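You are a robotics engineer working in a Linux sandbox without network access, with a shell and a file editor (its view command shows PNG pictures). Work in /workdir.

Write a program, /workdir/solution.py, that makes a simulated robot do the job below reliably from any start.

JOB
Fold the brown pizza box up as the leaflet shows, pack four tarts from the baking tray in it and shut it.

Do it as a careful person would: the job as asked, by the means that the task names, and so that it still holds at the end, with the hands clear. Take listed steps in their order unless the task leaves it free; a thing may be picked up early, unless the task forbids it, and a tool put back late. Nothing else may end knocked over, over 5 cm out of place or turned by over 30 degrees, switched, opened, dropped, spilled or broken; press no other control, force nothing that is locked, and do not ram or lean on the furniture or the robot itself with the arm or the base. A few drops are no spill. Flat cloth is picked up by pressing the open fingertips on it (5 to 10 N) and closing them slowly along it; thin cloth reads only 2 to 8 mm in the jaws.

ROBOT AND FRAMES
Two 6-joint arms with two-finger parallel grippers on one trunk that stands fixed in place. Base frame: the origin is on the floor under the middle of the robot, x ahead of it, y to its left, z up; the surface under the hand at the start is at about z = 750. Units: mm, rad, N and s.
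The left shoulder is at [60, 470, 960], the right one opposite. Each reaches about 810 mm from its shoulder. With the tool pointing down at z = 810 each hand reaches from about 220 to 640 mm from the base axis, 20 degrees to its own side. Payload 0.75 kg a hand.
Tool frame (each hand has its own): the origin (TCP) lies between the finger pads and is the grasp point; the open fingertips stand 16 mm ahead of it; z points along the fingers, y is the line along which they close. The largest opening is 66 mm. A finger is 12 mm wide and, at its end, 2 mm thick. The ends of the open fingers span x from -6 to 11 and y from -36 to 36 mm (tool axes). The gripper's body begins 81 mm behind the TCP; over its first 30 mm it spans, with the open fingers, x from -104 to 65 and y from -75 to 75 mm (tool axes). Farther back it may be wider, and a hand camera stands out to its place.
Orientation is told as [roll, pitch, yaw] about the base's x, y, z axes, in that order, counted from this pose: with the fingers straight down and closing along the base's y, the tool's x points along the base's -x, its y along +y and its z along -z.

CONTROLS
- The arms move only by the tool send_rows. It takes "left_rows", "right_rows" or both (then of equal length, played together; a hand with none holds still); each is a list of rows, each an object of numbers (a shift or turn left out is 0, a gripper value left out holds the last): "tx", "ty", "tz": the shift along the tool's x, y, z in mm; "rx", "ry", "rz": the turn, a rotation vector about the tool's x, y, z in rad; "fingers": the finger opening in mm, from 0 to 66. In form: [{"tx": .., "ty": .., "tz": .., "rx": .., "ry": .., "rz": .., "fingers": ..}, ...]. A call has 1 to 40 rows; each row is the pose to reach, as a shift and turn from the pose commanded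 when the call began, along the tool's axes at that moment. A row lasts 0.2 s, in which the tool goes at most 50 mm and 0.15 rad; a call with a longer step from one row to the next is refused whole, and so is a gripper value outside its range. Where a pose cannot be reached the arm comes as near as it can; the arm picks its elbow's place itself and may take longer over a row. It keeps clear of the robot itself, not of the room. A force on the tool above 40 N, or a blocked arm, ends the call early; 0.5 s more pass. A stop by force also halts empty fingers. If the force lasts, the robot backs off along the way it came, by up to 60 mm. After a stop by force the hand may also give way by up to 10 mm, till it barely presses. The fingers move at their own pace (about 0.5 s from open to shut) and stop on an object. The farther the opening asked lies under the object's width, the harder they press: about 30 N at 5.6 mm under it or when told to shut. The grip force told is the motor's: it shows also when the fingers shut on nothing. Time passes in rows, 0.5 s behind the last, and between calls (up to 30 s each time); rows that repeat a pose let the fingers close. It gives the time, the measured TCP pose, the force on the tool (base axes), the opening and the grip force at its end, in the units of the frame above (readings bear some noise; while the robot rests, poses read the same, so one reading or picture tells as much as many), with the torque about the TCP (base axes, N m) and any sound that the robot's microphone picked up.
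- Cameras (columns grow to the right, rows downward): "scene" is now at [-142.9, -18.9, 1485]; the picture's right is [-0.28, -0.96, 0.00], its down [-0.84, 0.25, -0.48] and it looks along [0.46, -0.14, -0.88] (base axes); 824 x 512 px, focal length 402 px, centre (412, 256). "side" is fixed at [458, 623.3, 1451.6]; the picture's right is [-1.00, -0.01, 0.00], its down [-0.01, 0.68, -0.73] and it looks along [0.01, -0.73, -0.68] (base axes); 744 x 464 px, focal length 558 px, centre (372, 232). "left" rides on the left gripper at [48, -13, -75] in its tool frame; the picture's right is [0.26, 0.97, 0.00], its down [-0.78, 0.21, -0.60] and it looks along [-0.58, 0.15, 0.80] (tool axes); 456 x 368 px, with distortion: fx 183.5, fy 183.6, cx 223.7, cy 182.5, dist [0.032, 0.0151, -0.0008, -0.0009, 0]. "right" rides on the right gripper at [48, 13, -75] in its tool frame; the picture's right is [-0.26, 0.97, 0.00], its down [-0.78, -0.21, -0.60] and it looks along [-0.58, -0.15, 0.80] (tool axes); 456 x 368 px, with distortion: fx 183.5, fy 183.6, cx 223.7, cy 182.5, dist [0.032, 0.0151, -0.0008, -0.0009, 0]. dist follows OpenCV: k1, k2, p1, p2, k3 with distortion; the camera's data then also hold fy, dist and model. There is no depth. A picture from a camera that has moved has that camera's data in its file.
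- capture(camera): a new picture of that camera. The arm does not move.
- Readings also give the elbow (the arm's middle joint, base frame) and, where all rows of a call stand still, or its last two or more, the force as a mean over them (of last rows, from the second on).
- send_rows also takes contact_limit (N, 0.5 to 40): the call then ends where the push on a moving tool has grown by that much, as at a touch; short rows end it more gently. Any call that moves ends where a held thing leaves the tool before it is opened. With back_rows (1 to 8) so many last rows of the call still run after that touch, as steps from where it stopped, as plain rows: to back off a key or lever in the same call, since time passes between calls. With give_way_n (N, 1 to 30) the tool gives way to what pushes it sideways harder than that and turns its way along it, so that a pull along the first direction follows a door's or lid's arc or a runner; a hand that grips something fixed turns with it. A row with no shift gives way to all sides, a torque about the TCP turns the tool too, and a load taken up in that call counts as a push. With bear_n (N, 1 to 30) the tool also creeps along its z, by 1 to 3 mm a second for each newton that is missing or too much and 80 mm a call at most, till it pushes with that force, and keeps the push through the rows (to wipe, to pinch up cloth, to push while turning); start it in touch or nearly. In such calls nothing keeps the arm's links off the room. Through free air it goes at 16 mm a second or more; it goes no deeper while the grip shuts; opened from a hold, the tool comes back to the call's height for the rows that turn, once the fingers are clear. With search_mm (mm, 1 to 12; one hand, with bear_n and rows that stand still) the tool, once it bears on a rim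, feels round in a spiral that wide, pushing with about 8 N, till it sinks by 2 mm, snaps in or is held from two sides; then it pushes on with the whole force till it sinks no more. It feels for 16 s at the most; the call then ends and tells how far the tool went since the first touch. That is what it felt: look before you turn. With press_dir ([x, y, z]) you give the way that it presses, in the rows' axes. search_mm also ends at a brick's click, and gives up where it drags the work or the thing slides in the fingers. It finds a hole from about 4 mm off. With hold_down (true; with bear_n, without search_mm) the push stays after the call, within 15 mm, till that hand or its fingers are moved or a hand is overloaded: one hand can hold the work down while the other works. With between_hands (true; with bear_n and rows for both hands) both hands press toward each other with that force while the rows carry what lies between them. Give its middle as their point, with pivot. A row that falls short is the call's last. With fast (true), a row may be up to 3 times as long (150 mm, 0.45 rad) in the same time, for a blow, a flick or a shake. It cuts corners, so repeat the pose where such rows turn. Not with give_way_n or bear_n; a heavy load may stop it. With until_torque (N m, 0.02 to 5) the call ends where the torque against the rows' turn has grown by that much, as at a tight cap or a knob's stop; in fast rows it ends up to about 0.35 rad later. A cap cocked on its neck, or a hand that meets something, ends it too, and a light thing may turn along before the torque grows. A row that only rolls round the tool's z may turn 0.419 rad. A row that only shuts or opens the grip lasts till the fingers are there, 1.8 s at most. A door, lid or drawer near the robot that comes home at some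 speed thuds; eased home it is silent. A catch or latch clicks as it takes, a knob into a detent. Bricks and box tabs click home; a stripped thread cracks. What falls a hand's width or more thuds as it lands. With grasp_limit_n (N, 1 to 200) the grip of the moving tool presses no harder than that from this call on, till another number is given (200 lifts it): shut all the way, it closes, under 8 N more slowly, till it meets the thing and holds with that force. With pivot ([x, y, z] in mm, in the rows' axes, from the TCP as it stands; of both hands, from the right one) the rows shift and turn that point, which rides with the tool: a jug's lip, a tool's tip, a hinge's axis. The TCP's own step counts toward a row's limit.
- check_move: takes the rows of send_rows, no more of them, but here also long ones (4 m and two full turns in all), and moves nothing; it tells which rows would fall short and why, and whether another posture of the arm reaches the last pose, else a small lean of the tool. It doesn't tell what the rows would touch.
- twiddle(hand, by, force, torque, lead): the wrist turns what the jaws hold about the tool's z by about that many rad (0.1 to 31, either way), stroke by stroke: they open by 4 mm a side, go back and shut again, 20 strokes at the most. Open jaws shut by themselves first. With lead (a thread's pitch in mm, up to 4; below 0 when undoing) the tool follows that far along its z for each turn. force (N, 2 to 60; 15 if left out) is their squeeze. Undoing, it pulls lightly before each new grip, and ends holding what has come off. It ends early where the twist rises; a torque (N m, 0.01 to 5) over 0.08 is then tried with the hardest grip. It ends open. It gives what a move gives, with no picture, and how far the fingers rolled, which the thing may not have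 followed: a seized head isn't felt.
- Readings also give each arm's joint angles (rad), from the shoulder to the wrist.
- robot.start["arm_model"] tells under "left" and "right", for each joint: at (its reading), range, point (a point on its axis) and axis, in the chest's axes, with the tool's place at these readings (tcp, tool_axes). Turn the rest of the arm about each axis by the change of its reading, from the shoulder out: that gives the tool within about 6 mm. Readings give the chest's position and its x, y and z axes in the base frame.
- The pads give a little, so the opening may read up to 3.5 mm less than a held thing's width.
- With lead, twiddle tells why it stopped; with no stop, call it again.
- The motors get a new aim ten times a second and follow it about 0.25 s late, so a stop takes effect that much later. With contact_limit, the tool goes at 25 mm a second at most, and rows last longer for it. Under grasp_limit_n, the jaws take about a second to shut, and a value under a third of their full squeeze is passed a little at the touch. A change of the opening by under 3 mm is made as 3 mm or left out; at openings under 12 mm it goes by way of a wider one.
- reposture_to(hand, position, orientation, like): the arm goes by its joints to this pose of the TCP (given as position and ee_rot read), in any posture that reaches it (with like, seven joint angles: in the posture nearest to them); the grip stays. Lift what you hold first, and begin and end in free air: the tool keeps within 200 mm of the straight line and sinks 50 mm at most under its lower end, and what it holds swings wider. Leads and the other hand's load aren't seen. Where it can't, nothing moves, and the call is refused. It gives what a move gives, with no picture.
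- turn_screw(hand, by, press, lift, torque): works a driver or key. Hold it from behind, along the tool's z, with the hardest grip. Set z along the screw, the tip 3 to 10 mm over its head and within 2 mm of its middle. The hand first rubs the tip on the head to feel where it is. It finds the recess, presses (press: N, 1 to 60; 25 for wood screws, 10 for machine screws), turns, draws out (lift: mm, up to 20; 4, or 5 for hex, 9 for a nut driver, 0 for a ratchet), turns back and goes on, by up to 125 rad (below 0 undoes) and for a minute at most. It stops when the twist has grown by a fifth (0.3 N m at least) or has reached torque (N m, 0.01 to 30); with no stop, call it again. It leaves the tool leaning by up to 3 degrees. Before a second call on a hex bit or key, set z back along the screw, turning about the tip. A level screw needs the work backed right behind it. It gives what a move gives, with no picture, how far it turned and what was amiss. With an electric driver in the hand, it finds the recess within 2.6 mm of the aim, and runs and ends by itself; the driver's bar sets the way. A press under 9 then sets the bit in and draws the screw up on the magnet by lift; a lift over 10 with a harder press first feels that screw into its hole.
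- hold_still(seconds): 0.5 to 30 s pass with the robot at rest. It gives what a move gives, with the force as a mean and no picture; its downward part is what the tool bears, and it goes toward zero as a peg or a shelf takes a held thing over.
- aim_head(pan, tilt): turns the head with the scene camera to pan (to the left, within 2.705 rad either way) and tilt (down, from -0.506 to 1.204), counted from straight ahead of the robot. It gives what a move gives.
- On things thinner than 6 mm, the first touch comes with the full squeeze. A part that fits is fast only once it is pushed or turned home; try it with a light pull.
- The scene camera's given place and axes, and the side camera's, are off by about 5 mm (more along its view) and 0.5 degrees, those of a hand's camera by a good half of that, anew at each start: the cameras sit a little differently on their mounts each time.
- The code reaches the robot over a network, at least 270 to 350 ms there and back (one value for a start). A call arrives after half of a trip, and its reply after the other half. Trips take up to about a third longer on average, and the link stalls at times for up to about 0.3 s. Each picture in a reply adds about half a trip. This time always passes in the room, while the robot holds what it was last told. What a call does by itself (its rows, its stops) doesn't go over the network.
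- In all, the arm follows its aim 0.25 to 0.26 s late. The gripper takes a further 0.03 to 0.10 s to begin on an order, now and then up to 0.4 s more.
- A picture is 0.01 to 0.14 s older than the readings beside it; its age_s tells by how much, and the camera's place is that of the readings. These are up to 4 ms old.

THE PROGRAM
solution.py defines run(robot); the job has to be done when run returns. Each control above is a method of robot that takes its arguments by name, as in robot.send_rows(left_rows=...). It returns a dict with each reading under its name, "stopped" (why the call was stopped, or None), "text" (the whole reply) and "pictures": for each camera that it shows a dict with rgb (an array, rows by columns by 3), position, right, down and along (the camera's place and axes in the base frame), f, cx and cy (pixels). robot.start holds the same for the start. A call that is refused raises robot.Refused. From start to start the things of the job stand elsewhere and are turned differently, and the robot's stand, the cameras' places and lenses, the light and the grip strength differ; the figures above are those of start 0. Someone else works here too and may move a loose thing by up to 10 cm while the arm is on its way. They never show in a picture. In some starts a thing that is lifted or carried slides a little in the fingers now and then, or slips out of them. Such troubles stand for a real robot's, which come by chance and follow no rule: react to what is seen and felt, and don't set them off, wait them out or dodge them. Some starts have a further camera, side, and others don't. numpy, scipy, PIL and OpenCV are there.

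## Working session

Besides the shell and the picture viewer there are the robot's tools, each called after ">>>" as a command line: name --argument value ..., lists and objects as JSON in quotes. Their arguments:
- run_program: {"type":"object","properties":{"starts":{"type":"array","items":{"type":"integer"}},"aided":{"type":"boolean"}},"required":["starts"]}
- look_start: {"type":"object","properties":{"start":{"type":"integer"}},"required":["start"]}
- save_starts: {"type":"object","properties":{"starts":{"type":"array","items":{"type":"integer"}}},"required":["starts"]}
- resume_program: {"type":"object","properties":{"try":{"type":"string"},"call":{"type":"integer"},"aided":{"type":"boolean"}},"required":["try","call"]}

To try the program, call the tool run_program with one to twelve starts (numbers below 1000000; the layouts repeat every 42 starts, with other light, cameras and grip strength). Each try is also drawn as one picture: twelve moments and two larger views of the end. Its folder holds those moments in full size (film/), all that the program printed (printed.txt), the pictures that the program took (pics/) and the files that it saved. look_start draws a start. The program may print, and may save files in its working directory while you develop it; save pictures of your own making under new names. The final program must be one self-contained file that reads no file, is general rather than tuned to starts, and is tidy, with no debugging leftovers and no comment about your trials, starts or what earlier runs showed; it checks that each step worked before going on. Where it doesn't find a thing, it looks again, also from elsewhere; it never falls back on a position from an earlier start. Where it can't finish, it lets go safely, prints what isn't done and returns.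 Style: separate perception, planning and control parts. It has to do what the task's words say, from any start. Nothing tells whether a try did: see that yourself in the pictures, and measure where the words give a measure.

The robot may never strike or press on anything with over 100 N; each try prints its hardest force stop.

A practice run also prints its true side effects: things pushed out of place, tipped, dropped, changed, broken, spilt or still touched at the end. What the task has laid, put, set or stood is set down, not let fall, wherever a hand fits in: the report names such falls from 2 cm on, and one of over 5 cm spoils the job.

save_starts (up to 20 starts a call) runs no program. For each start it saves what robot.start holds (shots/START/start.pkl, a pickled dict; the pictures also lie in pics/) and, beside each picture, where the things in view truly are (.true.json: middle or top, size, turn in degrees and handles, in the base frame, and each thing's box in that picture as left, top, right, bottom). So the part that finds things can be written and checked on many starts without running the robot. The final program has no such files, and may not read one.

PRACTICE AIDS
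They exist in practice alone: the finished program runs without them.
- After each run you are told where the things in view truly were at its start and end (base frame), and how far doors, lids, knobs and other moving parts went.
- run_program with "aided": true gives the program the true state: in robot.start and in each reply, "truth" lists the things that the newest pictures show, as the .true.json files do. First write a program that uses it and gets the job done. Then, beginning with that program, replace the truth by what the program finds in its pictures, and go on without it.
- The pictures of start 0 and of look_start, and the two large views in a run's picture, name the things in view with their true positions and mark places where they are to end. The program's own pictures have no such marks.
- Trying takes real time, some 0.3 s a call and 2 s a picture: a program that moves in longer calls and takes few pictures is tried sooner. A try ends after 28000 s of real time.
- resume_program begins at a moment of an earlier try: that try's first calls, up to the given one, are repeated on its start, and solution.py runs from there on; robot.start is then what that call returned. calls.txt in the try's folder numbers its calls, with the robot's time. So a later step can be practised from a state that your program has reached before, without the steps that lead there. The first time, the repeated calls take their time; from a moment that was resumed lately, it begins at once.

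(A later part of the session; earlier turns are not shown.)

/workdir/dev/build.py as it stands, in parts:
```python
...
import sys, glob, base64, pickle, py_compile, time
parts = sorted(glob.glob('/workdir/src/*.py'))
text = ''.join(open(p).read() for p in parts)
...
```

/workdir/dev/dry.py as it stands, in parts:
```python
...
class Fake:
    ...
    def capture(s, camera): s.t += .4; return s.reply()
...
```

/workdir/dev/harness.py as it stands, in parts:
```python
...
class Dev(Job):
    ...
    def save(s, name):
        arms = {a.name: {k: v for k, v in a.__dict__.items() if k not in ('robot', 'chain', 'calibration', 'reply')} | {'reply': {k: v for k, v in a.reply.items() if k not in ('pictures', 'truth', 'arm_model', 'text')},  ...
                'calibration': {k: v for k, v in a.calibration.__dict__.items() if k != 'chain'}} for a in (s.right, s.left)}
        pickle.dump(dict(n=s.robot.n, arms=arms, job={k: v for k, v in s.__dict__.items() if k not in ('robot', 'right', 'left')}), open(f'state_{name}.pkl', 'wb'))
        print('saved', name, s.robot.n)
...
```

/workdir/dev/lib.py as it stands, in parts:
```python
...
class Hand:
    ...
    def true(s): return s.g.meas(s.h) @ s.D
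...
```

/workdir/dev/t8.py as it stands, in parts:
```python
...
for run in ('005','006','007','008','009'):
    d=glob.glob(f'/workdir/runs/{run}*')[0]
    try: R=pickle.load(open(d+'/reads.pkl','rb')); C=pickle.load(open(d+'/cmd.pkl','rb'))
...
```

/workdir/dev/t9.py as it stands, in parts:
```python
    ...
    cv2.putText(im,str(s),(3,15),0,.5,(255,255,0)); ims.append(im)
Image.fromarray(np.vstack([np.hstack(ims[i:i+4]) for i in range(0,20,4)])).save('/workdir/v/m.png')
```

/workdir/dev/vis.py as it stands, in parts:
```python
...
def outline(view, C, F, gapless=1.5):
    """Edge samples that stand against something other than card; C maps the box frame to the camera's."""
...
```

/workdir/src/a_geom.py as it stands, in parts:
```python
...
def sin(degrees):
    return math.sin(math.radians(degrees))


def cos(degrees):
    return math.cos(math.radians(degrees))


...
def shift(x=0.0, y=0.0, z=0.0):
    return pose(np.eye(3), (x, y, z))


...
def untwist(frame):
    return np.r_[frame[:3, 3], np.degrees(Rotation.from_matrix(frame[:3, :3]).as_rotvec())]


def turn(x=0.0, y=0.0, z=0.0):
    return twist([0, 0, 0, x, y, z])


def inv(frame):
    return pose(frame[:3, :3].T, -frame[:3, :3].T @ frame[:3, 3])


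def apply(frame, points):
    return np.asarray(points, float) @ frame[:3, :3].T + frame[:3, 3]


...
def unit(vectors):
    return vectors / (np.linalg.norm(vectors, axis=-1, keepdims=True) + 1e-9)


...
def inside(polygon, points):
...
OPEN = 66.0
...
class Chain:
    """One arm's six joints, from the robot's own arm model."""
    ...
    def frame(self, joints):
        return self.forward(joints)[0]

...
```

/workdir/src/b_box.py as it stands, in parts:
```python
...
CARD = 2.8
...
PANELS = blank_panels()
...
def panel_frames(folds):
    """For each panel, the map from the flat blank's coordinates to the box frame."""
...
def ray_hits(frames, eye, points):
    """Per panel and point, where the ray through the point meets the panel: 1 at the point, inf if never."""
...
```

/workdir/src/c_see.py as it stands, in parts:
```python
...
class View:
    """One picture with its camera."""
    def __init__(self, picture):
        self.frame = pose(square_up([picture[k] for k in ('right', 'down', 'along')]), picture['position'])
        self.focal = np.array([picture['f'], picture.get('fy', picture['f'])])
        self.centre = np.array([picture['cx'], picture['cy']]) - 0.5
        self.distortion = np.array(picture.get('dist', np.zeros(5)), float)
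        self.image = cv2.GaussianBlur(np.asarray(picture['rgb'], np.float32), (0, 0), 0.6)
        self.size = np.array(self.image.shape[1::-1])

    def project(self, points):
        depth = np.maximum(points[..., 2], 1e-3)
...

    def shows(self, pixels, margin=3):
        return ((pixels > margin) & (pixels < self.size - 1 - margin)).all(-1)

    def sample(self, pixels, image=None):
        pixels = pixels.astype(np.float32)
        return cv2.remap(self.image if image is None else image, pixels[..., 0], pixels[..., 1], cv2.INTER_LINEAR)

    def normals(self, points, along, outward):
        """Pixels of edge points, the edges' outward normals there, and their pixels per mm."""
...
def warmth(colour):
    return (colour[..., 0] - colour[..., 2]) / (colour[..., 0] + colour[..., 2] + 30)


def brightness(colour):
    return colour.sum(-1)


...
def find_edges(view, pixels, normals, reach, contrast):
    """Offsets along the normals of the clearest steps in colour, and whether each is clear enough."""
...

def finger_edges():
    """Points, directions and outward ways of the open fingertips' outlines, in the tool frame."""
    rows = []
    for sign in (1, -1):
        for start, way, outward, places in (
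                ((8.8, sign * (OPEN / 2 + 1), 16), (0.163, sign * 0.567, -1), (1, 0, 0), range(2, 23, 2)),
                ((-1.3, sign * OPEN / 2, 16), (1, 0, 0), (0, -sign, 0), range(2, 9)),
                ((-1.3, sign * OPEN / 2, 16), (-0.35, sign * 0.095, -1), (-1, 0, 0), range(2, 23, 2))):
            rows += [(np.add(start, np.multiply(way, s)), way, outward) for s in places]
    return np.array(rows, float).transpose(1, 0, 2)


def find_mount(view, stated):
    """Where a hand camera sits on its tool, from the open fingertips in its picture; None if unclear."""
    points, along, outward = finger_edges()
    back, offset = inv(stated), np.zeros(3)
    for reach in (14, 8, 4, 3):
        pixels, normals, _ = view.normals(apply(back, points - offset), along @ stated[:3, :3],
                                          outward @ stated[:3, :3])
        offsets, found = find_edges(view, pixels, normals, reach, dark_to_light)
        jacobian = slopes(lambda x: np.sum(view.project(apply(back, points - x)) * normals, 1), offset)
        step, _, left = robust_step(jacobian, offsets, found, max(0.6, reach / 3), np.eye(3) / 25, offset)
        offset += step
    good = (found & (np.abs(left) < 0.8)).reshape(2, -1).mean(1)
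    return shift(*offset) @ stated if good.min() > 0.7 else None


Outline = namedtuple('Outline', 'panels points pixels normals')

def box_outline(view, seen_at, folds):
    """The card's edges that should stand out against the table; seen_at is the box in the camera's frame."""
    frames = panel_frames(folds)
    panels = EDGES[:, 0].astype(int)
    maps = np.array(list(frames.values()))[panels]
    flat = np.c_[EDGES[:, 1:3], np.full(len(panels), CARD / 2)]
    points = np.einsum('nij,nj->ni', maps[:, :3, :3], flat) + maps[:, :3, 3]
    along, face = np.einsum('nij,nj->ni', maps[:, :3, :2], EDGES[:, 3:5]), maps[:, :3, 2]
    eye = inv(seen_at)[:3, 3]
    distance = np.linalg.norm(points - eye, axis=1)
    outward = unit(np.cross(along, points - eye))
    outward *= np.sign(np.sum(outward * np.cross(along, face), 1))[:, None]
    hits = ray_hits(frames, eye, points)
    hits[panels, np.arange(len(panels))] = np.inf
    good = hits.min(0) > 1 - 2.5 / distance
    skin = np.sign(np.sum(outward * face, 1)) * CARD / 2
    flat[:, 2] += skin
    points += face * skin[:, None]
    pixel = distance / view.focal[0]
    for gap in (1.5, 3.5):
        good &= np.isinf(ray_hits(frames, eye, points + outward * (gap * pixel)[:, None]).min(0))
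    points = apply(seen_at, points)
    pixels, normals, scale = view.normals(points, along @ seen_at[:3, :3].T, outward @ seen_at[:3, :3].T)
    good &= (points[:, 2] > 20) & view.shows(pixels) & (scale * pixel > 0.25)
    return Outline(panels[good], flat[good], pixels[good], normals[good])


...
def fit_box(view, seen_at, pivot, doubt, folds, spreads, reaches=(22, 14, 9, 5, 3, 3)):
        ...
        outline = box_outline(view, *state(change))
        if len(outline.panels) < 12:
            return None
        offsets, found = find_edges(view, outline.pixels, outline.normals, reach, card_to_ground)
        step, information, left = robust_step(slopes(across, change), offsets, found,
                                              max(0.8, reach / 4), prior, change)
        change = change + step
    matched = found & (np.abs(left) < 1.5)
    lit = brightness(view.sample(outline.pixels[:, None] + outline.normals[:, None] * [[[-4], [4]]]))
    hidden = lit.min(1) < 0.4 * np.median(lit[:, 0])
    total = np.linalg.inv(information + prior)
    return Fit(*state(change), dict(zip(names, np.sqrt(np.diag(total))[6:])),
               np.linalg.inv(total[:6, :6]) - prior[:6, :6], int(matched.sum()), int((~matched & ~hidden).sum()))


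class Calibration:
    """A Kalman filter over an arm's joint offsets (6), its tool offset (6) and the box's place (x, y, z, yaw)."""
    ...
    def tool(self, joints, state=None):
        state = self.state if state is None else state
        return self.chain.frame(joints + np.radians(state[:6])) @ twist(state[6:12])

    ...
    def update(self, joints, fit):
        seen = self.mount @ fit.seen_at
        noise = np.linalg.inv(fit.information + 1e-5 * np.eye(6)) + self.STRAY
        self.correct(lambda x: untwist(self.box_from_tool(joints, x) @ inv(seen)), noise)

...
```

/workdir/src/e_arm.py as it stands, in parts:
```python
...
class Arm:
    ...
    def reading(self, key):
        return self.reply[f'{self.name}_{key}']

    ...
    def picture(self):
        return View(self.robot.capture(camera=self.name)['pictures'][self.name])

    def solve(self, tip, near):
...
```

>>> run_program --starts '[0,7]' --aided true

```text
start 0: the program ran to its end; ended at 13 s after 8 calls; force stops 0; side effects: none; picture: runs/011_start0/film.png
truly, at the start (base frame, mm): brown pizza box middle [438.0, -149.0, 751.0], turned 156.0 degrees; tart middle [501.0, 224.0, 764.0], turned 87.0 degrees; brown pizza box inside top [438.0, -150.0, 753.0], turned 156.0 degrees; tart middle [564.0, 124.0, 764.0], turned 37.0 degrees; tart middle [583.0, 206.0, 764.0], turned 137.0 degrees; tart middle [482.0, 143.0, 764.0], turned -13.0 degrees; baking tray middle [532.0, 174.0, 754.0], turned -13.0 degrees; brown pizza box right front ear middle [385.0, 3.0, 751.0], turned to -0.0 degrees (shut 90.0, open 0.0); brown pizza box right side middle [337.0, -104.0, 751.0], turned to 0.0 degrees (shut 90.0, open 0.0); red towel middle [416.0, 440.0, 771.0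], its own corners [[446.0, 491.0, 751.0], [460.0, 377.0, 751.0], [414.0, 402.0, 787.0], [389.0, 546.0, 751.0]], 27% lying open; brown pizza box right back ear middle [291.0, -209.0, 751.0], turned to 0.0 degrees (shut 90.0, open 0.0); brown pizza box inner wall middle [508.0, 7.0, 751.0], turned to 0.0 degrees (shut 90.0, open 0.0); brown pizza box wall top middle [497.0, -18.0, 751.0], turned to -0.0 degrees (shut 90.0, open 0.0); brown pizza box front wall middle [486.0, -43.0, 751.0], turned to -0.0 degrees (shut 90.0, open 0.0); brown pizza box back wall middle [391.0, -255.0, 751.0], turned to -0.0 degrees (shut 90.0, open 0.0); brown pizza box right lid wing middle [253.0, -317.0, 751.0], turned to 0.0 degrees (shut 90.0, open 0.0)
truly, at the end (base frame, mm): brown pizza box middle [410.0, -255.0, 751.0], turned 158.0 degrees; tart middle [501.0, 224.0, 764.0], turned 87.0 degrees; brown pizza box inside top [409.0, -257.0, 753.0], turned 158.0 degrees; tart middle [564.0, 124.0, 764.0], turned 37.0 degrees; tart middle [583.0, 206.0, 764.0], turned 137.0 degrees; tart middle [482.0, 143.0, 764.0], turned -13.0 degrees; brown pizza box back wall middle [367.0, -363.0, 751.0], turned to -0.0 degrees (shut 90.0, open 0.0); brown pizza box left side middle [512.0, -297.0, 752.0], turned to 0.1 degrees (shut 90.0, open 0.0); brown pizza box left back ear middle [469.0, -403.0, 752.0], turned to 0.2 degrees (shut 90.0, open 0.0); brown pizza box right side middle [307.0, -214.0, 752.0], turned to 0.1 degrees (shut 90.0, open 0.0); brown pizza box front wall middle [453.0, -148.0, 752.0], turned to 0.0 degrees (shut 90.0, open 0.0); brown pizza box right back ear middle [264.0, -321.0, 752.0], turned to 0.1 degrees (shut 90.0, open 0.0); brown pizza box wall top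 middle [463.0, -122.0, 752.0], turned to -0.0 degrees (shut 90.0, open 0.0); brown pizza box left front ear middle [556.0, -188.0, 752.0], turned to 0.0 degrees (shut 90.0, open 0.0); brown pizza box right front ear middle [351.0, -105.0, 752.0], turned to 0.0 degrees (shut 90.0, open 0.0); brown pizza box lid middle [325.0, -465.0, 751.0], turned to 0.0 degrees (shut 90.0, open 0.0)
truly, parts that move: brown pizza box right front ear turns from 90 (shut) to 0 (open) degrees: -0 at the start, -0 to -0 on the way, 0 at the end; brown pizza box right side turns from 90 (shut) to 0 (open) degrees: 0 at the start, 0 to 0.1 on the way, 0.1 at the end; brown pizza box right back ear turns from 90 (shut) to 0 (open) degrees: 0 at the start, 0 to 0.1 on the way, 0.1 at the end; brown pizza box inner wall turns from 90 (shut) to 0 (open) degrees: 0 at the start, 0 to 0 on the way, 0 at the end; brown pizza box wall top turns from 90 (shut) to 0 (open) degrees: -0 at the start, -0 to -0 on the way, -0 at the end; brown pizza box front wall turns from 90 (shut) to 0 (open) degrees: -0 at the start, -0 to -0 on the way, 0 at the end; brown pizza box back wall turns from 90 (shut) to 0 (open) degrees: -0 at the start, -0 to -0 on the way, -0 at the end; brown pizza box right lid wing turns from 90 (shut) to 0 (open) degrees: 0 at the start, 0 to 0 on the way, 0 at the end
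2 view t3 tip [-29.9 -91.4 149.6] err [0.1 -1.4 -0.4] rot [-0.1 0.0 0.1] F [-0.5 0.5 1.5] w 66.0 g 0.0
3 look 99/17 box [436.0 -152.2 750.6 -23.3] tilt [0.2 -0.1] true [438.0 -149.0 -24.0] 
mount [0.4 0.7 1.9]
5 look 56/61 box [438.8 -153.0 750.2 -23.5] tilt [0.1 -0.0] true [438.0 -149.0 -24.0] 
FAILURE the box is not where it was expected
saved end 8
real 12 s

start 7: the program ran to its end; ended at 14 s after 8 calls; force stops 0; side effects: none; picture: runs/011_start7/film.png
truly, at the start (base frame, mm): brown pizza box middle [450.0, -150.0, 751.0], turned 143.0 degrees; tart middle [453.0, 92.0, 764.0], turned -78.0 degrees; brown pizza box inside top [449.0, -151.0, 753.0], turned 143.0 degrees; tart middle [450.0, 176.0, 764.0], turned -178.0 degrees; tart middle [366.0, 173.0, 764.0], turned -128.0 degrees; tart middle [369.0, 89.0, 764.0], turned -28.0 degrees; brown pizza box right back ear middle [293.0, -176.0, 751.0], turned to 0.0 degrees (shut 90.0, open 0.0); brown pizza box right side middle [361.0, -84.0, 751.0], turned to 0.0 degrees (shut 90.0, open 0.0); baking tray middle [410.0, 133.0, 754.0], turned -178.0 degrees; brown pizza box back wall middle [381.0, -242.0, 751.0], turned to -0.0 degrees (shut 90.0, open 0.0); brown pizza box right lid wing middle [233.0, -274.0, 751.0], turned to 0.0 degrees (shut 90.0, open 0.0); brown pizza box right front ear middle [432.0, 11.0, 751.0], turned to -0.0 degrees (shut 90.0, open 0.0); brown pizza box lid middle [315.0, -331.0, 751.0], turned to -0.0 degrees (shut 90.0, open 0.0); brown pizza box front wall middle [519.0, -57.0, 751.0], turned to -0.0 degrees (shut 90.0, open 0.0); brown pizza box left back ear middle [470.0, -308.0, 751.0], turned to 0.0 degrees (shut 90.0, open 0.0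); brown pizza box left side middle [539.0, -216.0, 751.0], turned to -0.0 degrees (shut 90.0, open 0.0)
truly, at the end (base frame, mm): brown pizza box middle [414.0, -243.0, 751.0], turned 145.0 degrees; tart middle [453.0, 92.0, 764.0], turned -78.0 degrees; brown pizza box inside top [413.0, -244.0, 753.0], turned 145.0 degrees; tart middle [450.0, 176.0, 764.0], turned -178.0 degrees; tart middle [366.0, 173.0, 764.0], turned -128.0 degrees; tart middle [369.0, 89.0, 764.0], turned -28.0 degrees; brown pizza box back wall middle [347.0, -337.0, 752.0], turned to 0.0 degrees (shut 90.0, open 0.0); brown pizza box left side middle [504.0, -307.0, 752.0], turned to 0.2 degrees (shut 90.0, open 0.0); brown pizza box left back ear middle [437.0, -401.0, 752.0], turned to 0.2 degrees (shut 90.0, open 0.0); brown pizza box right side middle [324.0, -179.0, 752.0], turned to 0.1 degrees (shut 90.0, open 0.0); brown pizza box right back ear middle [257.0, -273.0, 752.0], turned to 0.1 degrees (shut 90.0, open 0.0); brown pizza box front wall middle [481.0, -148.0, 752.0], turned to 0.0 degrees (shut 90.0, open 0.0); brown pizza box left front ear middle [572.0, -211.0, 752.0], turned to 0.0 degrees (shut 90.0, open 0.0); brown pizza box lid middle [283.0, -427.0, 752.0], turned to -0.0 degrees (shut 90.0, open 0.0); brown pizza box wall top middle [497.0, -126.0, 752.0], turned to 0.0 degrees (shut 90.0, open 0.0); brown pizza box left lid wing middle [363.0, -488.0, 752.0], turned to 0.0 degrees (shut 90.0, open 0.0)
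truly, parts that move: brown pizza box right back ear turns from 90 (shut) to 0 (open) degrees: 0 at the start, 0 to 0.1 on the way, 0.1 at the end; brown pizza box right side turns from 90 (shut) to 0 (open) degrees: 0 at the start, 0 to 0.1 on the way, 0.1 at the end; brown pizza box back wall turns from 90 (shut) to 0 (open) degrees: -0 at the start, -0 to -0 on the way, 0 at the end; brown pizza box right lid wing turns from 90 (shut) to 0 (open) degrees: 0 at the start, 0 to 0 on the way, 0 at the end; brown pizza box right front ear turns from 90 (shut) to 0 (open) degrees: -0 at the start, -0 to -0 on the way, -0 at the end; brown pizza box lid turns from 90 (shut) to 0 (open) degrees: -0 at the start, -0 to -0 on the way, -0 at the end; brown pizza box front wall turns from 90 (shut) to 0 (open) degrees: -0 at the start, -0 to -0 on the way, 0 at the end; brown pizza box left back ear turns from 90 (shut) to 0 (open) degrees: 0 at the start, 0 to 0.2 on the way, 0.2 at the end
2 view t3 tip [-28.3 -91.3 146.0] err [1.7 -1.3 -4.0] rot [-0.2 0.0 -0.4] F [-0.3 0.3 1.2] w 66.0 g 0.0
3 look 108/26 box [449.5 -152.7 750.3 -36.0] tilt [-0.0 0.0] true [450.0 -150.0 -37.0] 
mount [-3.6 3.8 -2.0]
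5 look 55/75 box [449.6 -153.1 750.2 -36.0] tilt [0.1 -0.0] true [450.0 -150.0 -37.0] 
FAILURE the box is not where it was expected
saved end 8
real 15 s
```

```bash
cd /workdir; ls -la --time-style=full-iso runs/01[12]*/printed.txt; cat runs/011*/printed.txt
```

```text
-rw-r--r-- 1 agent agent 364 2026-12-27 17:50:46.761581546 +0000 runs/011_start0/printed.txt
-rw-r--r-- 1 agent agent 368 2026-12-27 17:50:49.860120244 +0000 runs/011_start7/printed.txt
2 view t3 tip [-29.9 -91.4 149.6] err [0.1 -1.4 -0.4] rot [-0.1 0.0 0.1] F [-0.5 0.5 1.5] w 66.0 g 0.0
3 look 99/17 box [436.0 -152.2 750.6 -23.3] tilt [0.2 -0.1] true [438.0 -149.0 -24.0] 
mount [0.4 0.7 1.9]
5 look 56/61 box [438.8 -153.0 750.2 -23.5] tilt [0.1 -0.0] true [438.0 -149.0 -24.0] 
FAILURE the box is not where it was expected
saved end 8
real 12 s
2 view t3 tip [-28.3 -91.3 146.0] err [1.7 -1.3 -4.0] rot [-0.2 0.0 -0.4] F [-0.3 0.3 1.2] w 66.0 g 0.0
3 look 108/26 box [449.5 -152.7 750.3 -36.0] tilt [-0.0 0.0] true [450.0 -150.0 -37.0] 
mount [-3.6 3.8 -2.0]
5 look 55/75 box [449.6 -153.1 750.2 -36.0] tilt [0.1 -0.0] true [450.0 -150.0 -37.0] 
FAILURE the box is not where it was expected
saved end 8
real 15 s
```

```bash
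cd /workdir; cat > dev/off.py <<'E'
"""Offline tools: the program's parts with the logs of a run."""
import pickle, glob, sys, json
from PIL import Image
for _p in sorted(glob.glob('/workdir/src/*.py')): exec(compile(open(_p).read(), _p, 'exec'))
def f1(v): return '[' + ' '.join('%.1f' % x for x in np.ravel(v)) + ']'
def short(n): return ''.join(w[0] for w in n.split()) if ' ' in n else n
def load(run):
    d = glob.glob(f'/workdir/runs/{run}*')[0]
    log = pickle.load(open(d + '/log.pkl', 'rb')); st = pickle.load(open(d + '/state_end.pkl', 'rb')); chains = {}
    for h, a in st['arms'].items():
        chains[h] = Chain.__new__(Chain); chains[h].__dict__.update(a['chain'])
    return log, chains
def calib(L, chains):
    c = Calibration.__new__(Calibration); c.__dict__.update(pickle.loads(L['cal'])); c.chain = chains[L['arm']]; return c
def overlay(view, seen_at, folds, k=1.5, tag=''):
    im = cv2.resize(view.image.clip(0, 255).astype(np.uint8), None, fx=k, fy=k, interpolation=cv2.INTER_CUBIC)
    o = box_outline(view, seen_at, folds)
    if len(o.panels):
        off, found = find_edges(view, o.pixels, o.normals, 3, card_to_ground)
        for u, f, d in zip(o.pixels, found, off): cv2.circle(im, tuple(np.int32(np.round(((u + .5) * k - .5) * 4))), 6, (0, 255, 0) if f and abs(d) < 1.5 else (255, 0, 0), -1, cv2.LINE_AA, 2)
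    cv2.putText(im, tag, (3, 14), 0, .5, (255, 255, 0)); return im
def sheet(ims, cols=3):
    ims = ims + [ims[0] * 0] * (-len(ims) % cols)
    Image.fromarray(np.vstack([np.hstack(ims[i:i + cols]) for i in range(0, len(ims), cols)])).save('/workdir/v/m.png')
def show(run, ns=None, k=1.3, cols=3):
    log, chains = load(run); ims = []
    for L in log['looks']:
        if ns and L['n'] not in ns: continue
        c = calib(L, chains); nxt = [M for M in log['looks'] if M['n'] > L['n'] and M['arm'] == L['arm']]
        if nxt: c = calib(nxt[0], chains)
        ims.append(overlay(View(L['pic']), inv(c.tool(L['joints']) @ c.mount) @ L['after'][0], L['after'][1], k, str(L['n'])))
    sheet(ims, cols)
E
cat > dev/t.py <<'E'
exec(open('/workdir/dev/off.py').read())
for run in ('011','012'):
  for d in glob.glob(f'/workdir/runs/{run}*'):
    log,ch=load(d.split('/')[-1]); K=ch['right']
    for m in log['moves']: print(m['n'],f1(K.frame(m['joints'])[:3,3]),'aim',f1(K.frame(m['aim'])[:3,3]),'dq',f1(1000*(m['joints']-m['aim'])),m['force'],m['torque'])
show('011_start0')
E
python3 dev/t.py
```

```text
2 [379.1 -216.9 912.0] aim [378.4 -214.8 916.0] dq [-4.6 4.8 7.5 -0.9 -9.4 2.9] [-0.1, 0.4, 1.2] [-0.11, 0.07, 0.02]
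4 [440.5 -174.8 837.1] aim [441.5 -171.6 840.8] dq [-2.7 3.6 7.6 -3.1 -1.2 -1.5] [-3.8, -3.1, 0.2] [0.04, -0.04, -0.02]
6 [409.8 -296.6 769.6] aim [411.8 -299.5 770.5] dq [8.4 -0.2 5.0 1.2 -8.2 4.1] [2.4, 1.8, 2.0] [0.19, 0.02, -0.05]
7 [407.3 -294.9 877.6] aim [410.0 -297.0 880.6] dq [6.2 1.6 9.4 3.7 -9.8 3.7] [0.9, 0.3, -2.1] [0.03, -0.06, 0.02]
2 [382.4 -229.6 915.6] aim [382.8 -228.3 916.0] dq [-1.4 -1.9 4.2 -1.1 -0.6 -3.0] [-0.3, 0.7, 1.5] [-0.02, 0.07, 0.04]
4 [428.9 -171.3 840.0] aim [430.1 -172.3 840.4] dq [2.3 2.0 -1.9 2.1 3.5 -1.9] [-3.1, -2.1, -0.2] [0.02, -0.13, 0.03]
6 [412.3 -294.0 771.0] aim [413.8 -297.5 770.0] dq [9.4 -4.4 3.7 1.0 -4.7 1.7] [2.5, 3.8, 4.5] [0.21, 0.04, -0.04]
7 [413.1 -292.8 880.5] aim [412.0 -292.9 880.1] dq [2.5 3.4 -7.2 -7.9 5.9 7.2] [0.8, 0.5, -1.9] [0.05, -0.08, -0.02]
```

View /workdir/v/m.png

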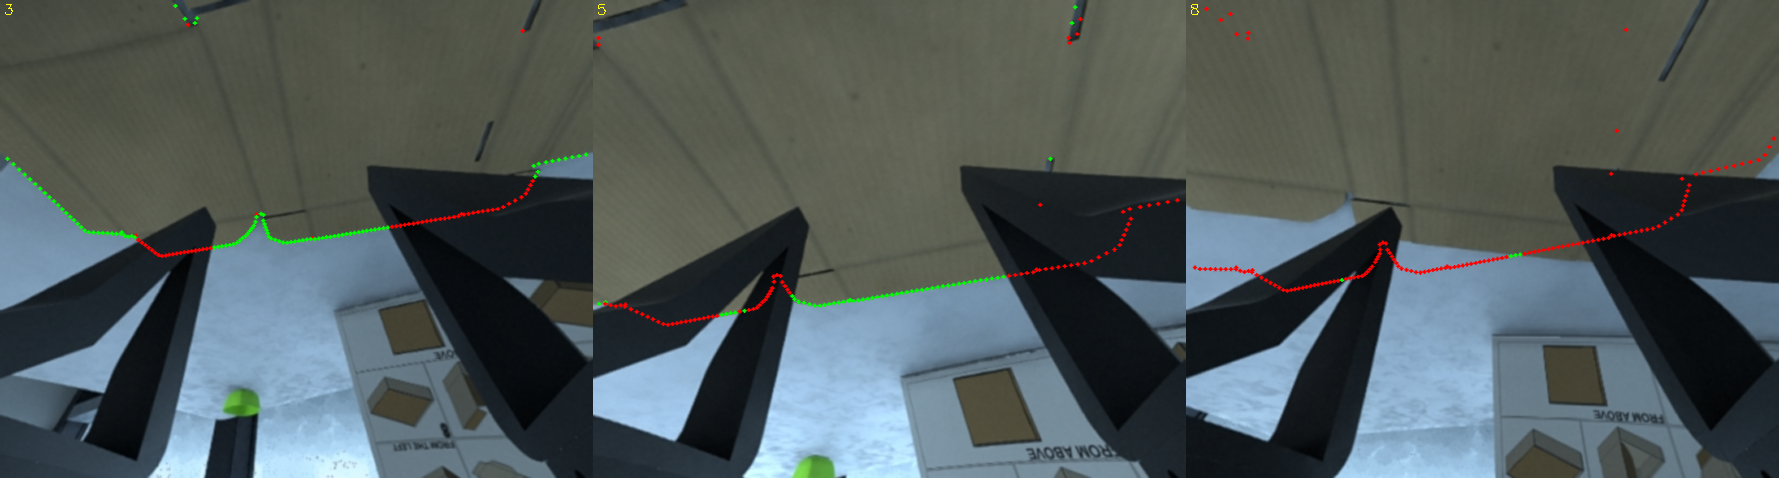

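```bash
cd /workdir; cat >> dev/off.py <<'E'
def shot(s):
    st = pickle.load(open(f'/workdir/shots/{s}/start.pkl', 'rb')); th = {}
    for f in glob.glob(f'/workdir/shots/{s}/pics/*.true.json'):
        for t in json.load(open(f))['things']:
            if t['name'] == 'tart': th.setdefault('tarts', set()).add(tuple(t['centre']))
            else: th[t['name']] = t
    b = th['brown pizza box']
    return st, th, shift(b['centre'][0], b['centre'][1], 750) @ turn(z=b['yaw'] - 180)
E
cat > dev/t.py <<'E'
exec(open('/workdir/dev/off.py').read())
g=np.array([(x,y,3) for x in range(-60,61,10) for y in range(-280,140,10)],float)
t=np.array([(x,y,0) for x in range(-60,100,10) for y in list(range(-460,-390,10))]+[(x,y,0) for x in range(170,200,10) for y in range(-300,-150,10)],float)
for s in range(20):
    st,th,B=shot(s); o=str(s)
    for cam in ('scene','right','left'):
        v=View(st['pictures'][cam]); o+=' | '+cam[0]
        tarts=np.array([(x+a,y+b,774) for x,y,_ in th.get('tarts',[(0,0,0)]) for a in (-6,0,6) for b in (-6,0,6)],float)
        for P in ((apply(B,g),apply(B,t),tarts) if cam!='right' else (apply(B,g),apply(B,t))):
            u=v.project(apply(inv(v.frame),P)); u=u[v.shows(u)]
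            if len(u)<10: o+=' -'; continue
            c=v.sample(u[:,None])[:,0]; c=c[brightness(c)>0.6*np.percentile(brightness(c),70)]
            o+=' %.2f/%.2f(%d)'%(*np.percentile(warmth(c),[25,75]),np.median(brightness(c)))
    print(o)
E
python3 dev/t.py
```

```text
0 | s 0.10/0.11(304) -0.12/-0.11(536) 0.28/0.31(381) | r 0.05/0.06(251) -0.16/-0.16(449) | l 0.10/0.11(262) - 0.26/0.34(295)
1 | s 0.13/0.14(362) -0.08/-0.07(615) 0.24/0.33(416) | r 0.19/0.20(293) -0.03/-0.02(542) | l 0.14/0.15(271) - 0.39/0.47(330)
2 | s 0.13/0.14(299) -0.08/-0.07(567) 0.32/0.39(385) | r 0.18/0.19(306) -0.03/0.04(106) | l 0.17/0.18(279) - 0.50/0.54(352)
3 | s 0.13/0.14(304) -0.09/-0.07(537) 0.28/0.34(390) | r 0.13/0.13(319) -0.09/-0.08(559) | l 0.07/0.08(304) - 0.21/0.29(406)
4 | s 0.13/0.14(244) -0.08/-0.08(470) 0.36/0.39(331) | r 0.14/0.15(244) -0.08/-0.07(438) | l 0.13/0.14(232) - -0.09/-0.08(239)
5 | s 0.17/0.17(352) -0.05/-0.03(540) 0.36/0.38(439) | r 0.15/0.16(277) -0.06/-0.05(504) | l 0.13/0.15(368) - -0.05/0.29(302)
6 | s 0.13/0.14(472) -0.06/-0.06(704) 0.40/0.42(476) | r 0.16/0.17(425) -0.04/-0.04(649) | l 0.14/0.17(302) - 0.45/0.53(411)
7 | s 0.10/0.11(394) -0.11/-0.09(614) 0.29/0.36(472) | r 0.10/0.11(372) -0.11/-0.10(629) | l 0.10/0.11(369) - 0.42/0.47(397)
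8 | s 0.12/0.13(387) -0.08/-0.07(639) 0.24/0.34(526) | r 0.12/0.13(392) -0.09/-0.06(124) | l 0.14/0.14(363) - 0.42/0.49(424)
9 | s 0.12/0.17(379) -0.10/-0.10(605) 0.40/0.43(475) | r 0.15/0.19(330) -0.08/-0.07(527) | l 0.17/0.17(333) - 0.41/0.51(370)
10 | s 0.15/0.16(291) -0.08/-0.06(527) 0.30/0.36(412) | r 0.13/0.14(264) -0.10/-0.07(461) | l 0.13/0.20(370) - 0.24/0.37(392)
11 | s 0.11/0.12(269) -0.11/-0.11(561) 0.20/0.26(436) | r 0.12/0.13(296) -0.09/-0.09(597) | l 0.10/0.11(211) - 0.26/0.34(362)
12 | s 0.08/0.09(333) -0.13/-0.13(577) 0.30/0.36(351) | r 0.09/0.10(283) -0.12/-0.12(489) | l 0.12/0.12(296) - 0.08/0.45(228)
13 | s 0.15/0.22(391) -0.02/-0.01(713) 0.42/0.47(495) | r 0.11/0.18(343) -0.06/-0.06(595) | l 0.20/0.22(349) - 0.48/0.53(410)
14 | s 0.10/0.11(291) -0.12/-0.12(552) 0.24/0.31(369) | r 0.09/0.10(282) -0.11/0.08(286) | l 0.10/0.10(279) - 0.22/0.44(280)
15 | s 0.12/0.12(420) -0.03/-0.02(747) 0.12/0.22(649) | r 0.15/0.16(359) -0.06/-0.02(144) | l 0.16/0.16(326) - 0.32/0.43(391)
16 | s 0.08/0.11(459) -0.06/-0.05(733) 0.09/0.18(563) | r 0.15/0.19(407) -0.01/0.14(715) | l 0.13/0.14(386) - 0.40/0.50(475)
17 | s 0.08/0.09(387) -0.09/-0.08(672) 0.18/0.26(491) | r 0.09/0.09(284) -0.12/-0.12(528) | l 0.13/0.13(360) - 0.33/0.44(418)
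18 | s 0.06/0.06(249) -0.16/-0.16(506) 0.25/0.31(333) | r 0.09/0.10(276) -0.12/-0.03(392) | l - - -
19 | s 0.12/0.13(308) -0.09/-0.08(584) 0.25/0.36(401) | r 0.11/0.12(288) -0.09/-0.09(476) | l - - 0.41/0.45(308)
```

```bash
cd /workdir; python3 - <<'E'
import re
p='src/c_see.py'; s=open(p).read()
s=s.replace("""        self.size = np.array(self.image.shape[1::-1])
""","""        self.size = np.array(self.image.shape[1::-1])
        self.blinds = []
""")
s=s.replace("""    def shows(self, pixels, margin=3):
        return ((pixels > margin) & (pixels < self.size - 1 - margin)).all(-1)
""","""    def mask_fingers(self, mount, width):
        \"\"\"Notes, for each finger, the planes through the camera that bound what it hides.\"\"\"
        back = inv(mount)
        self.blinds = []
        for sign in (1, -1):
            within = apply(back, (2, sign * (width / 2 + 5), 0))
            planes = [np.cross(apply(back, start), back[:3, :3] @ way)
                      for start, way, _, _ in finger_lines(sign, width)]
            self.blinds.append(unit(np.array([plane * np.sign(plane @ within) for plane in planes])))

    def shows(self, points, margin=3):
        pixels = self.project(points)
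        shown = (points[..., 2] > 20) & ((pixels > margin) & (pixels < self.size - 1 - margin)).all(-1)
        for planes in self.blinds:
            shown &= (unit(points) @ planes.T).min(-1) < -margin / self.focal[0]
        return shown
""")
s=s.replace("""def finger_edges():
    \"\"\"Points, directions and outward ways of the open fingertips' outlines, in the tool frame.\"\"\"
    rows = []
    for sign in (1, -1):
        for start, way, outward, places in (
                ((8.8, sign * (OPEN / 2 + 1), 16), (0.163, sign * 0.567, -1), (1, 0, 0), range(2, 23, 2)),
                ((-1.3, sign * OPEN / 2, 16), (1, 0, 0), (0, -sign, 0), range(2, 9)),
                ((-1.3, sign * OPEN / 2, 16), (-0.35, sign * 0.095, -1), (-1, 0, 0), range(2, 23, 2))):
            rows += [(np.add(start, np.multiply(way, s)), way, outward) for s in places]
    return np.array(rows, float).transpose(1, 0, 2)
""","""def finger_lines(sign, width):
    \"\"\"The outline of a fingertip in the tool frame: each line's start, way, outward side and clear stretch.\"\"\"
    return (((8.8, sign * (width / 2 + 1), 16), (0.163, sign * 0.567, -1), (1, 0, 0), range(2, 23, 2)),
            ((-1.3, sign * width / 2, 16), (1, 0, 0), (0, -sign, 0), range(2, 9)),
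            ((-1.3, sign * width / 2, 16), (-0.35, sign * 0.095, -1), (-1, 0, 0), range(2, 23, 2)))
""")
s=s.replace("""    points, along, outward = finger_edges()
""","""    rows = [(np.add(start, np.multiply(way, s)), way, outward)
            for sign in (1, -1) for start, way, outward, stretch in finger_lines(sign, OPEN) for s in stretch]
    points, along, outward = np.array(rows, float).transpose(1, 0, 2)
""")
s=s.replace("good &= (points[:, 2] > 20) & view.shows(pixels) & (scale * pixel > 0.25)","good &= view.shows(points, 4) & (scale * pixel > 0.25)")
s=s.replace("""Outline = namedtuple(""","""def tint(view):
    \"\"\"Each pixel's warmth over that of the white table, and its brightness as a share of the table's.\"\"\"
    blue = view.image[..., 2]
    table = np.median(view.image[blue >= np.percentile(blue, 88)], axis=0)
    return warmth(view.image) - warmth(table), brightness(view.image) / brightness(table)


def card_map(view):
    \"\"\"1 where the picture shows card, -1 where it shows the table, 0 where it shows something else.\"\"\"
    warm, light = tint(view)
    card = np.clip((warm - 0.1) / 0.04, -1, 1)
    return (card * np.where(card > 0, (warm < 0.33) & (light > 0.15), light > 0.5)).astype(np.float32)


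def box_probes(eye, folds):
    \"\"\"Points on the card (sign 1) and on the table round it (sign -1), as seen from an eye in the box frame.\"\"\"
    frames = panel_frames(folds)
    grid = np.mgrid[-170:171:17, -385:230:17].reshape(2, -1).T.astype(float)
    ring = np.array([(cos(a), sin(a), 0) for a in range(0, 360, 45)])
    on_card = np.vstack([apply(frames[name], np.insert(grid[inside(panel.outline, grid)], 2, CARD, 1))
                         for name, panel in PANELS.items()])
    ground = np.insert(grid, 2, 0, 1)

    def covered(points, radius):
        return np.array([np.isfinite(ray_hits(frames, eye, points + radius * r).min(0)) for r in ring])

    on_card = on_card[covered(on_card, 4).all(0) & ~covered(on_card, 40).all(0)]
    ground = ground[~covered(ground, 4).any(0) & covered(ground, 32).any(0)]
    return np.vstack([on_card, ground]), np.r_[np.ones(len(on_card)), -np.ones(len(ground))]


def search_box(view, camera, guess, folds, reach, reach_turn):
    \"\"\"The box's frame on the table that best explains where the picture shows card, and how well (up to 1).\"\"\"
    card, back = card_map(view), inv(camera)
    best = None
    for gap, gap_turn in ((14, 7), (4, 2)):
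        points, signs = box_probes(apply(inv(guess), camera[:3, 3]), folds)
        line = np.arange(-(reach // gap), reach // gap + 1) * gap
        moves = np.array([(x, y, 0) for x in line for y in line], float)
        best = (-np.inf,)
        for angle in np.arange(-(reach_turn // gap_turn), reach_turn // gap_turn + 1) * gap_turn:
            turned = guess @ turn(z=angle)
            seen = apply(back @ turned, points) + (moves @ back[:3, :3].T)[:, None]
            shown = view.shows(seen)
            votes = (view.sample(view.project(seen), card) * shown) @ signs
            scores = votes / (shown.sum(1) + 40) - np.linalg.norm(moves, axis=1) * 2e-4 - abs(angle) * 4e-4
            if scores.max() > best[0]:
                best = scores.max(), shift(*moves[scores.argmax()]) @ turned
        guess, reach, reach_turn = best[1], 16, 8
    return guess, best[0]


Outline = namedtuple(""")
s=s.replace("""    lit = brightness(view.sample(outline.pixels[:, None] + outline.normals[:, None] * [[[-4], [4]]]))
    hidden = lit.min(1) < 0.4 * np.median(lit[:, 0])
""","""    lit = brightness(view.sample(outline.pixels[:, None] + outline.normals[:, None] * [[[-3], [3]]]))
    hidden = lit[:, 1] < 0.65 * np.median(lit[:, 0])
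""")
open(p,'w').write(s)
p='src/e_arm.py'; s=open(p).read()
s=s.replace("""        return View(self.robot.capture(camera=self.name)['pictures'][self.name])
""","""        view = View(self.robot.capture(camera=self.name)['pictures'][self.name])
        if self.calibration.mount is self.stated_mount and self.reading('width') > OPEN - 1:
            mount = find_mount(view, self.stated_mount)
            self.calibration.mount = self.stated_mount if mount is None else mount
        view.mask_fingers(self.calibration.mount, self.reading('width'))
        return view
""")
open(p,'w').write(s)
E
cat > dev/t.py <<'E'
exec(open('/workdir/dev/off.py').read())
import time
ims=[]
for s in range(20):
    st,th,B=shot(s); v=View(st['pictures']['scene']); t=time.time()
    G,sc=search_box(v,v.frame,shift(420,-240,750),{},200,49)
    print(s,f1(untwist(inv(B)@G)[[0,1,5]]),'%.2f'%sc,'%.1fs'%(time.time()-t))
    if s in (2,9,13,15,16,18): ims.append(np.repeat((card_map(v)*127+128).astype(np.uint8)[::2,::2,None],3,2))
log,ch=load('011_start0'); L=log['looks'][-1]; c=calib(L,ch); v=View(L['pic']); v.mask_fingers(c.mount,66)
G,sc=search_box(v,c.tool(L['joints'])@c.mount,L['box'],{},110,35); print(f1(untwist(inv(L['tbox'])@G)[[0,1,5]]),sc)
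sheet(ims)
E
python3 dev/t.py
```

```text
0 [2.8 -6.4 1.0] 0.80 0.6s
1 [4.7 -13.5 0.0] 0.72 0.6s
2 [10.6 3.0 -0.0] 0.77 0.6s
3 [15.8 -1.2 0.0] 0.85 0.6s
4 [5.9 6.7 1.0] 0.82 0.7s
5 [-1.9 -8.4 0.0] 0.79 0.6s
6 [11.1 5.4 0.0] 0.78 0.6s
7 [8.8 -8.4 2.0] 0.74 0.6s
8 [-5.5 -9.1 1.0] 0.80 0.6s
9 [1.7 -8.4 -0.0] 0.74 0.6s
10 [7.9 4.8 -2.0] 0.82 0.6s
11 [-1.4 0.3 -0.0] 0.73 0.6s
12 [14.6 -5.8 -0.0] 0.88 0.6s
13 [3.5 -0.9 1.0] 0.68 0.6s
14 [2.5 11.1 -2.0] 0.85 0.6s
15 [-5.4 0.3 -0.0] 0.82 0.7s
16 [-10.7 -3.4 -0.0] 0.87 0.7s
17 [-1.4 -8.9 -0.0] 0.81 0.6s
18 [7.2 0.9 -0.0] 0.81 0.6s
19 [3.1 3.9 1.0] 0.76 0.6s
[6.6 -9.7 -0.6] 0.6701997766910851
```

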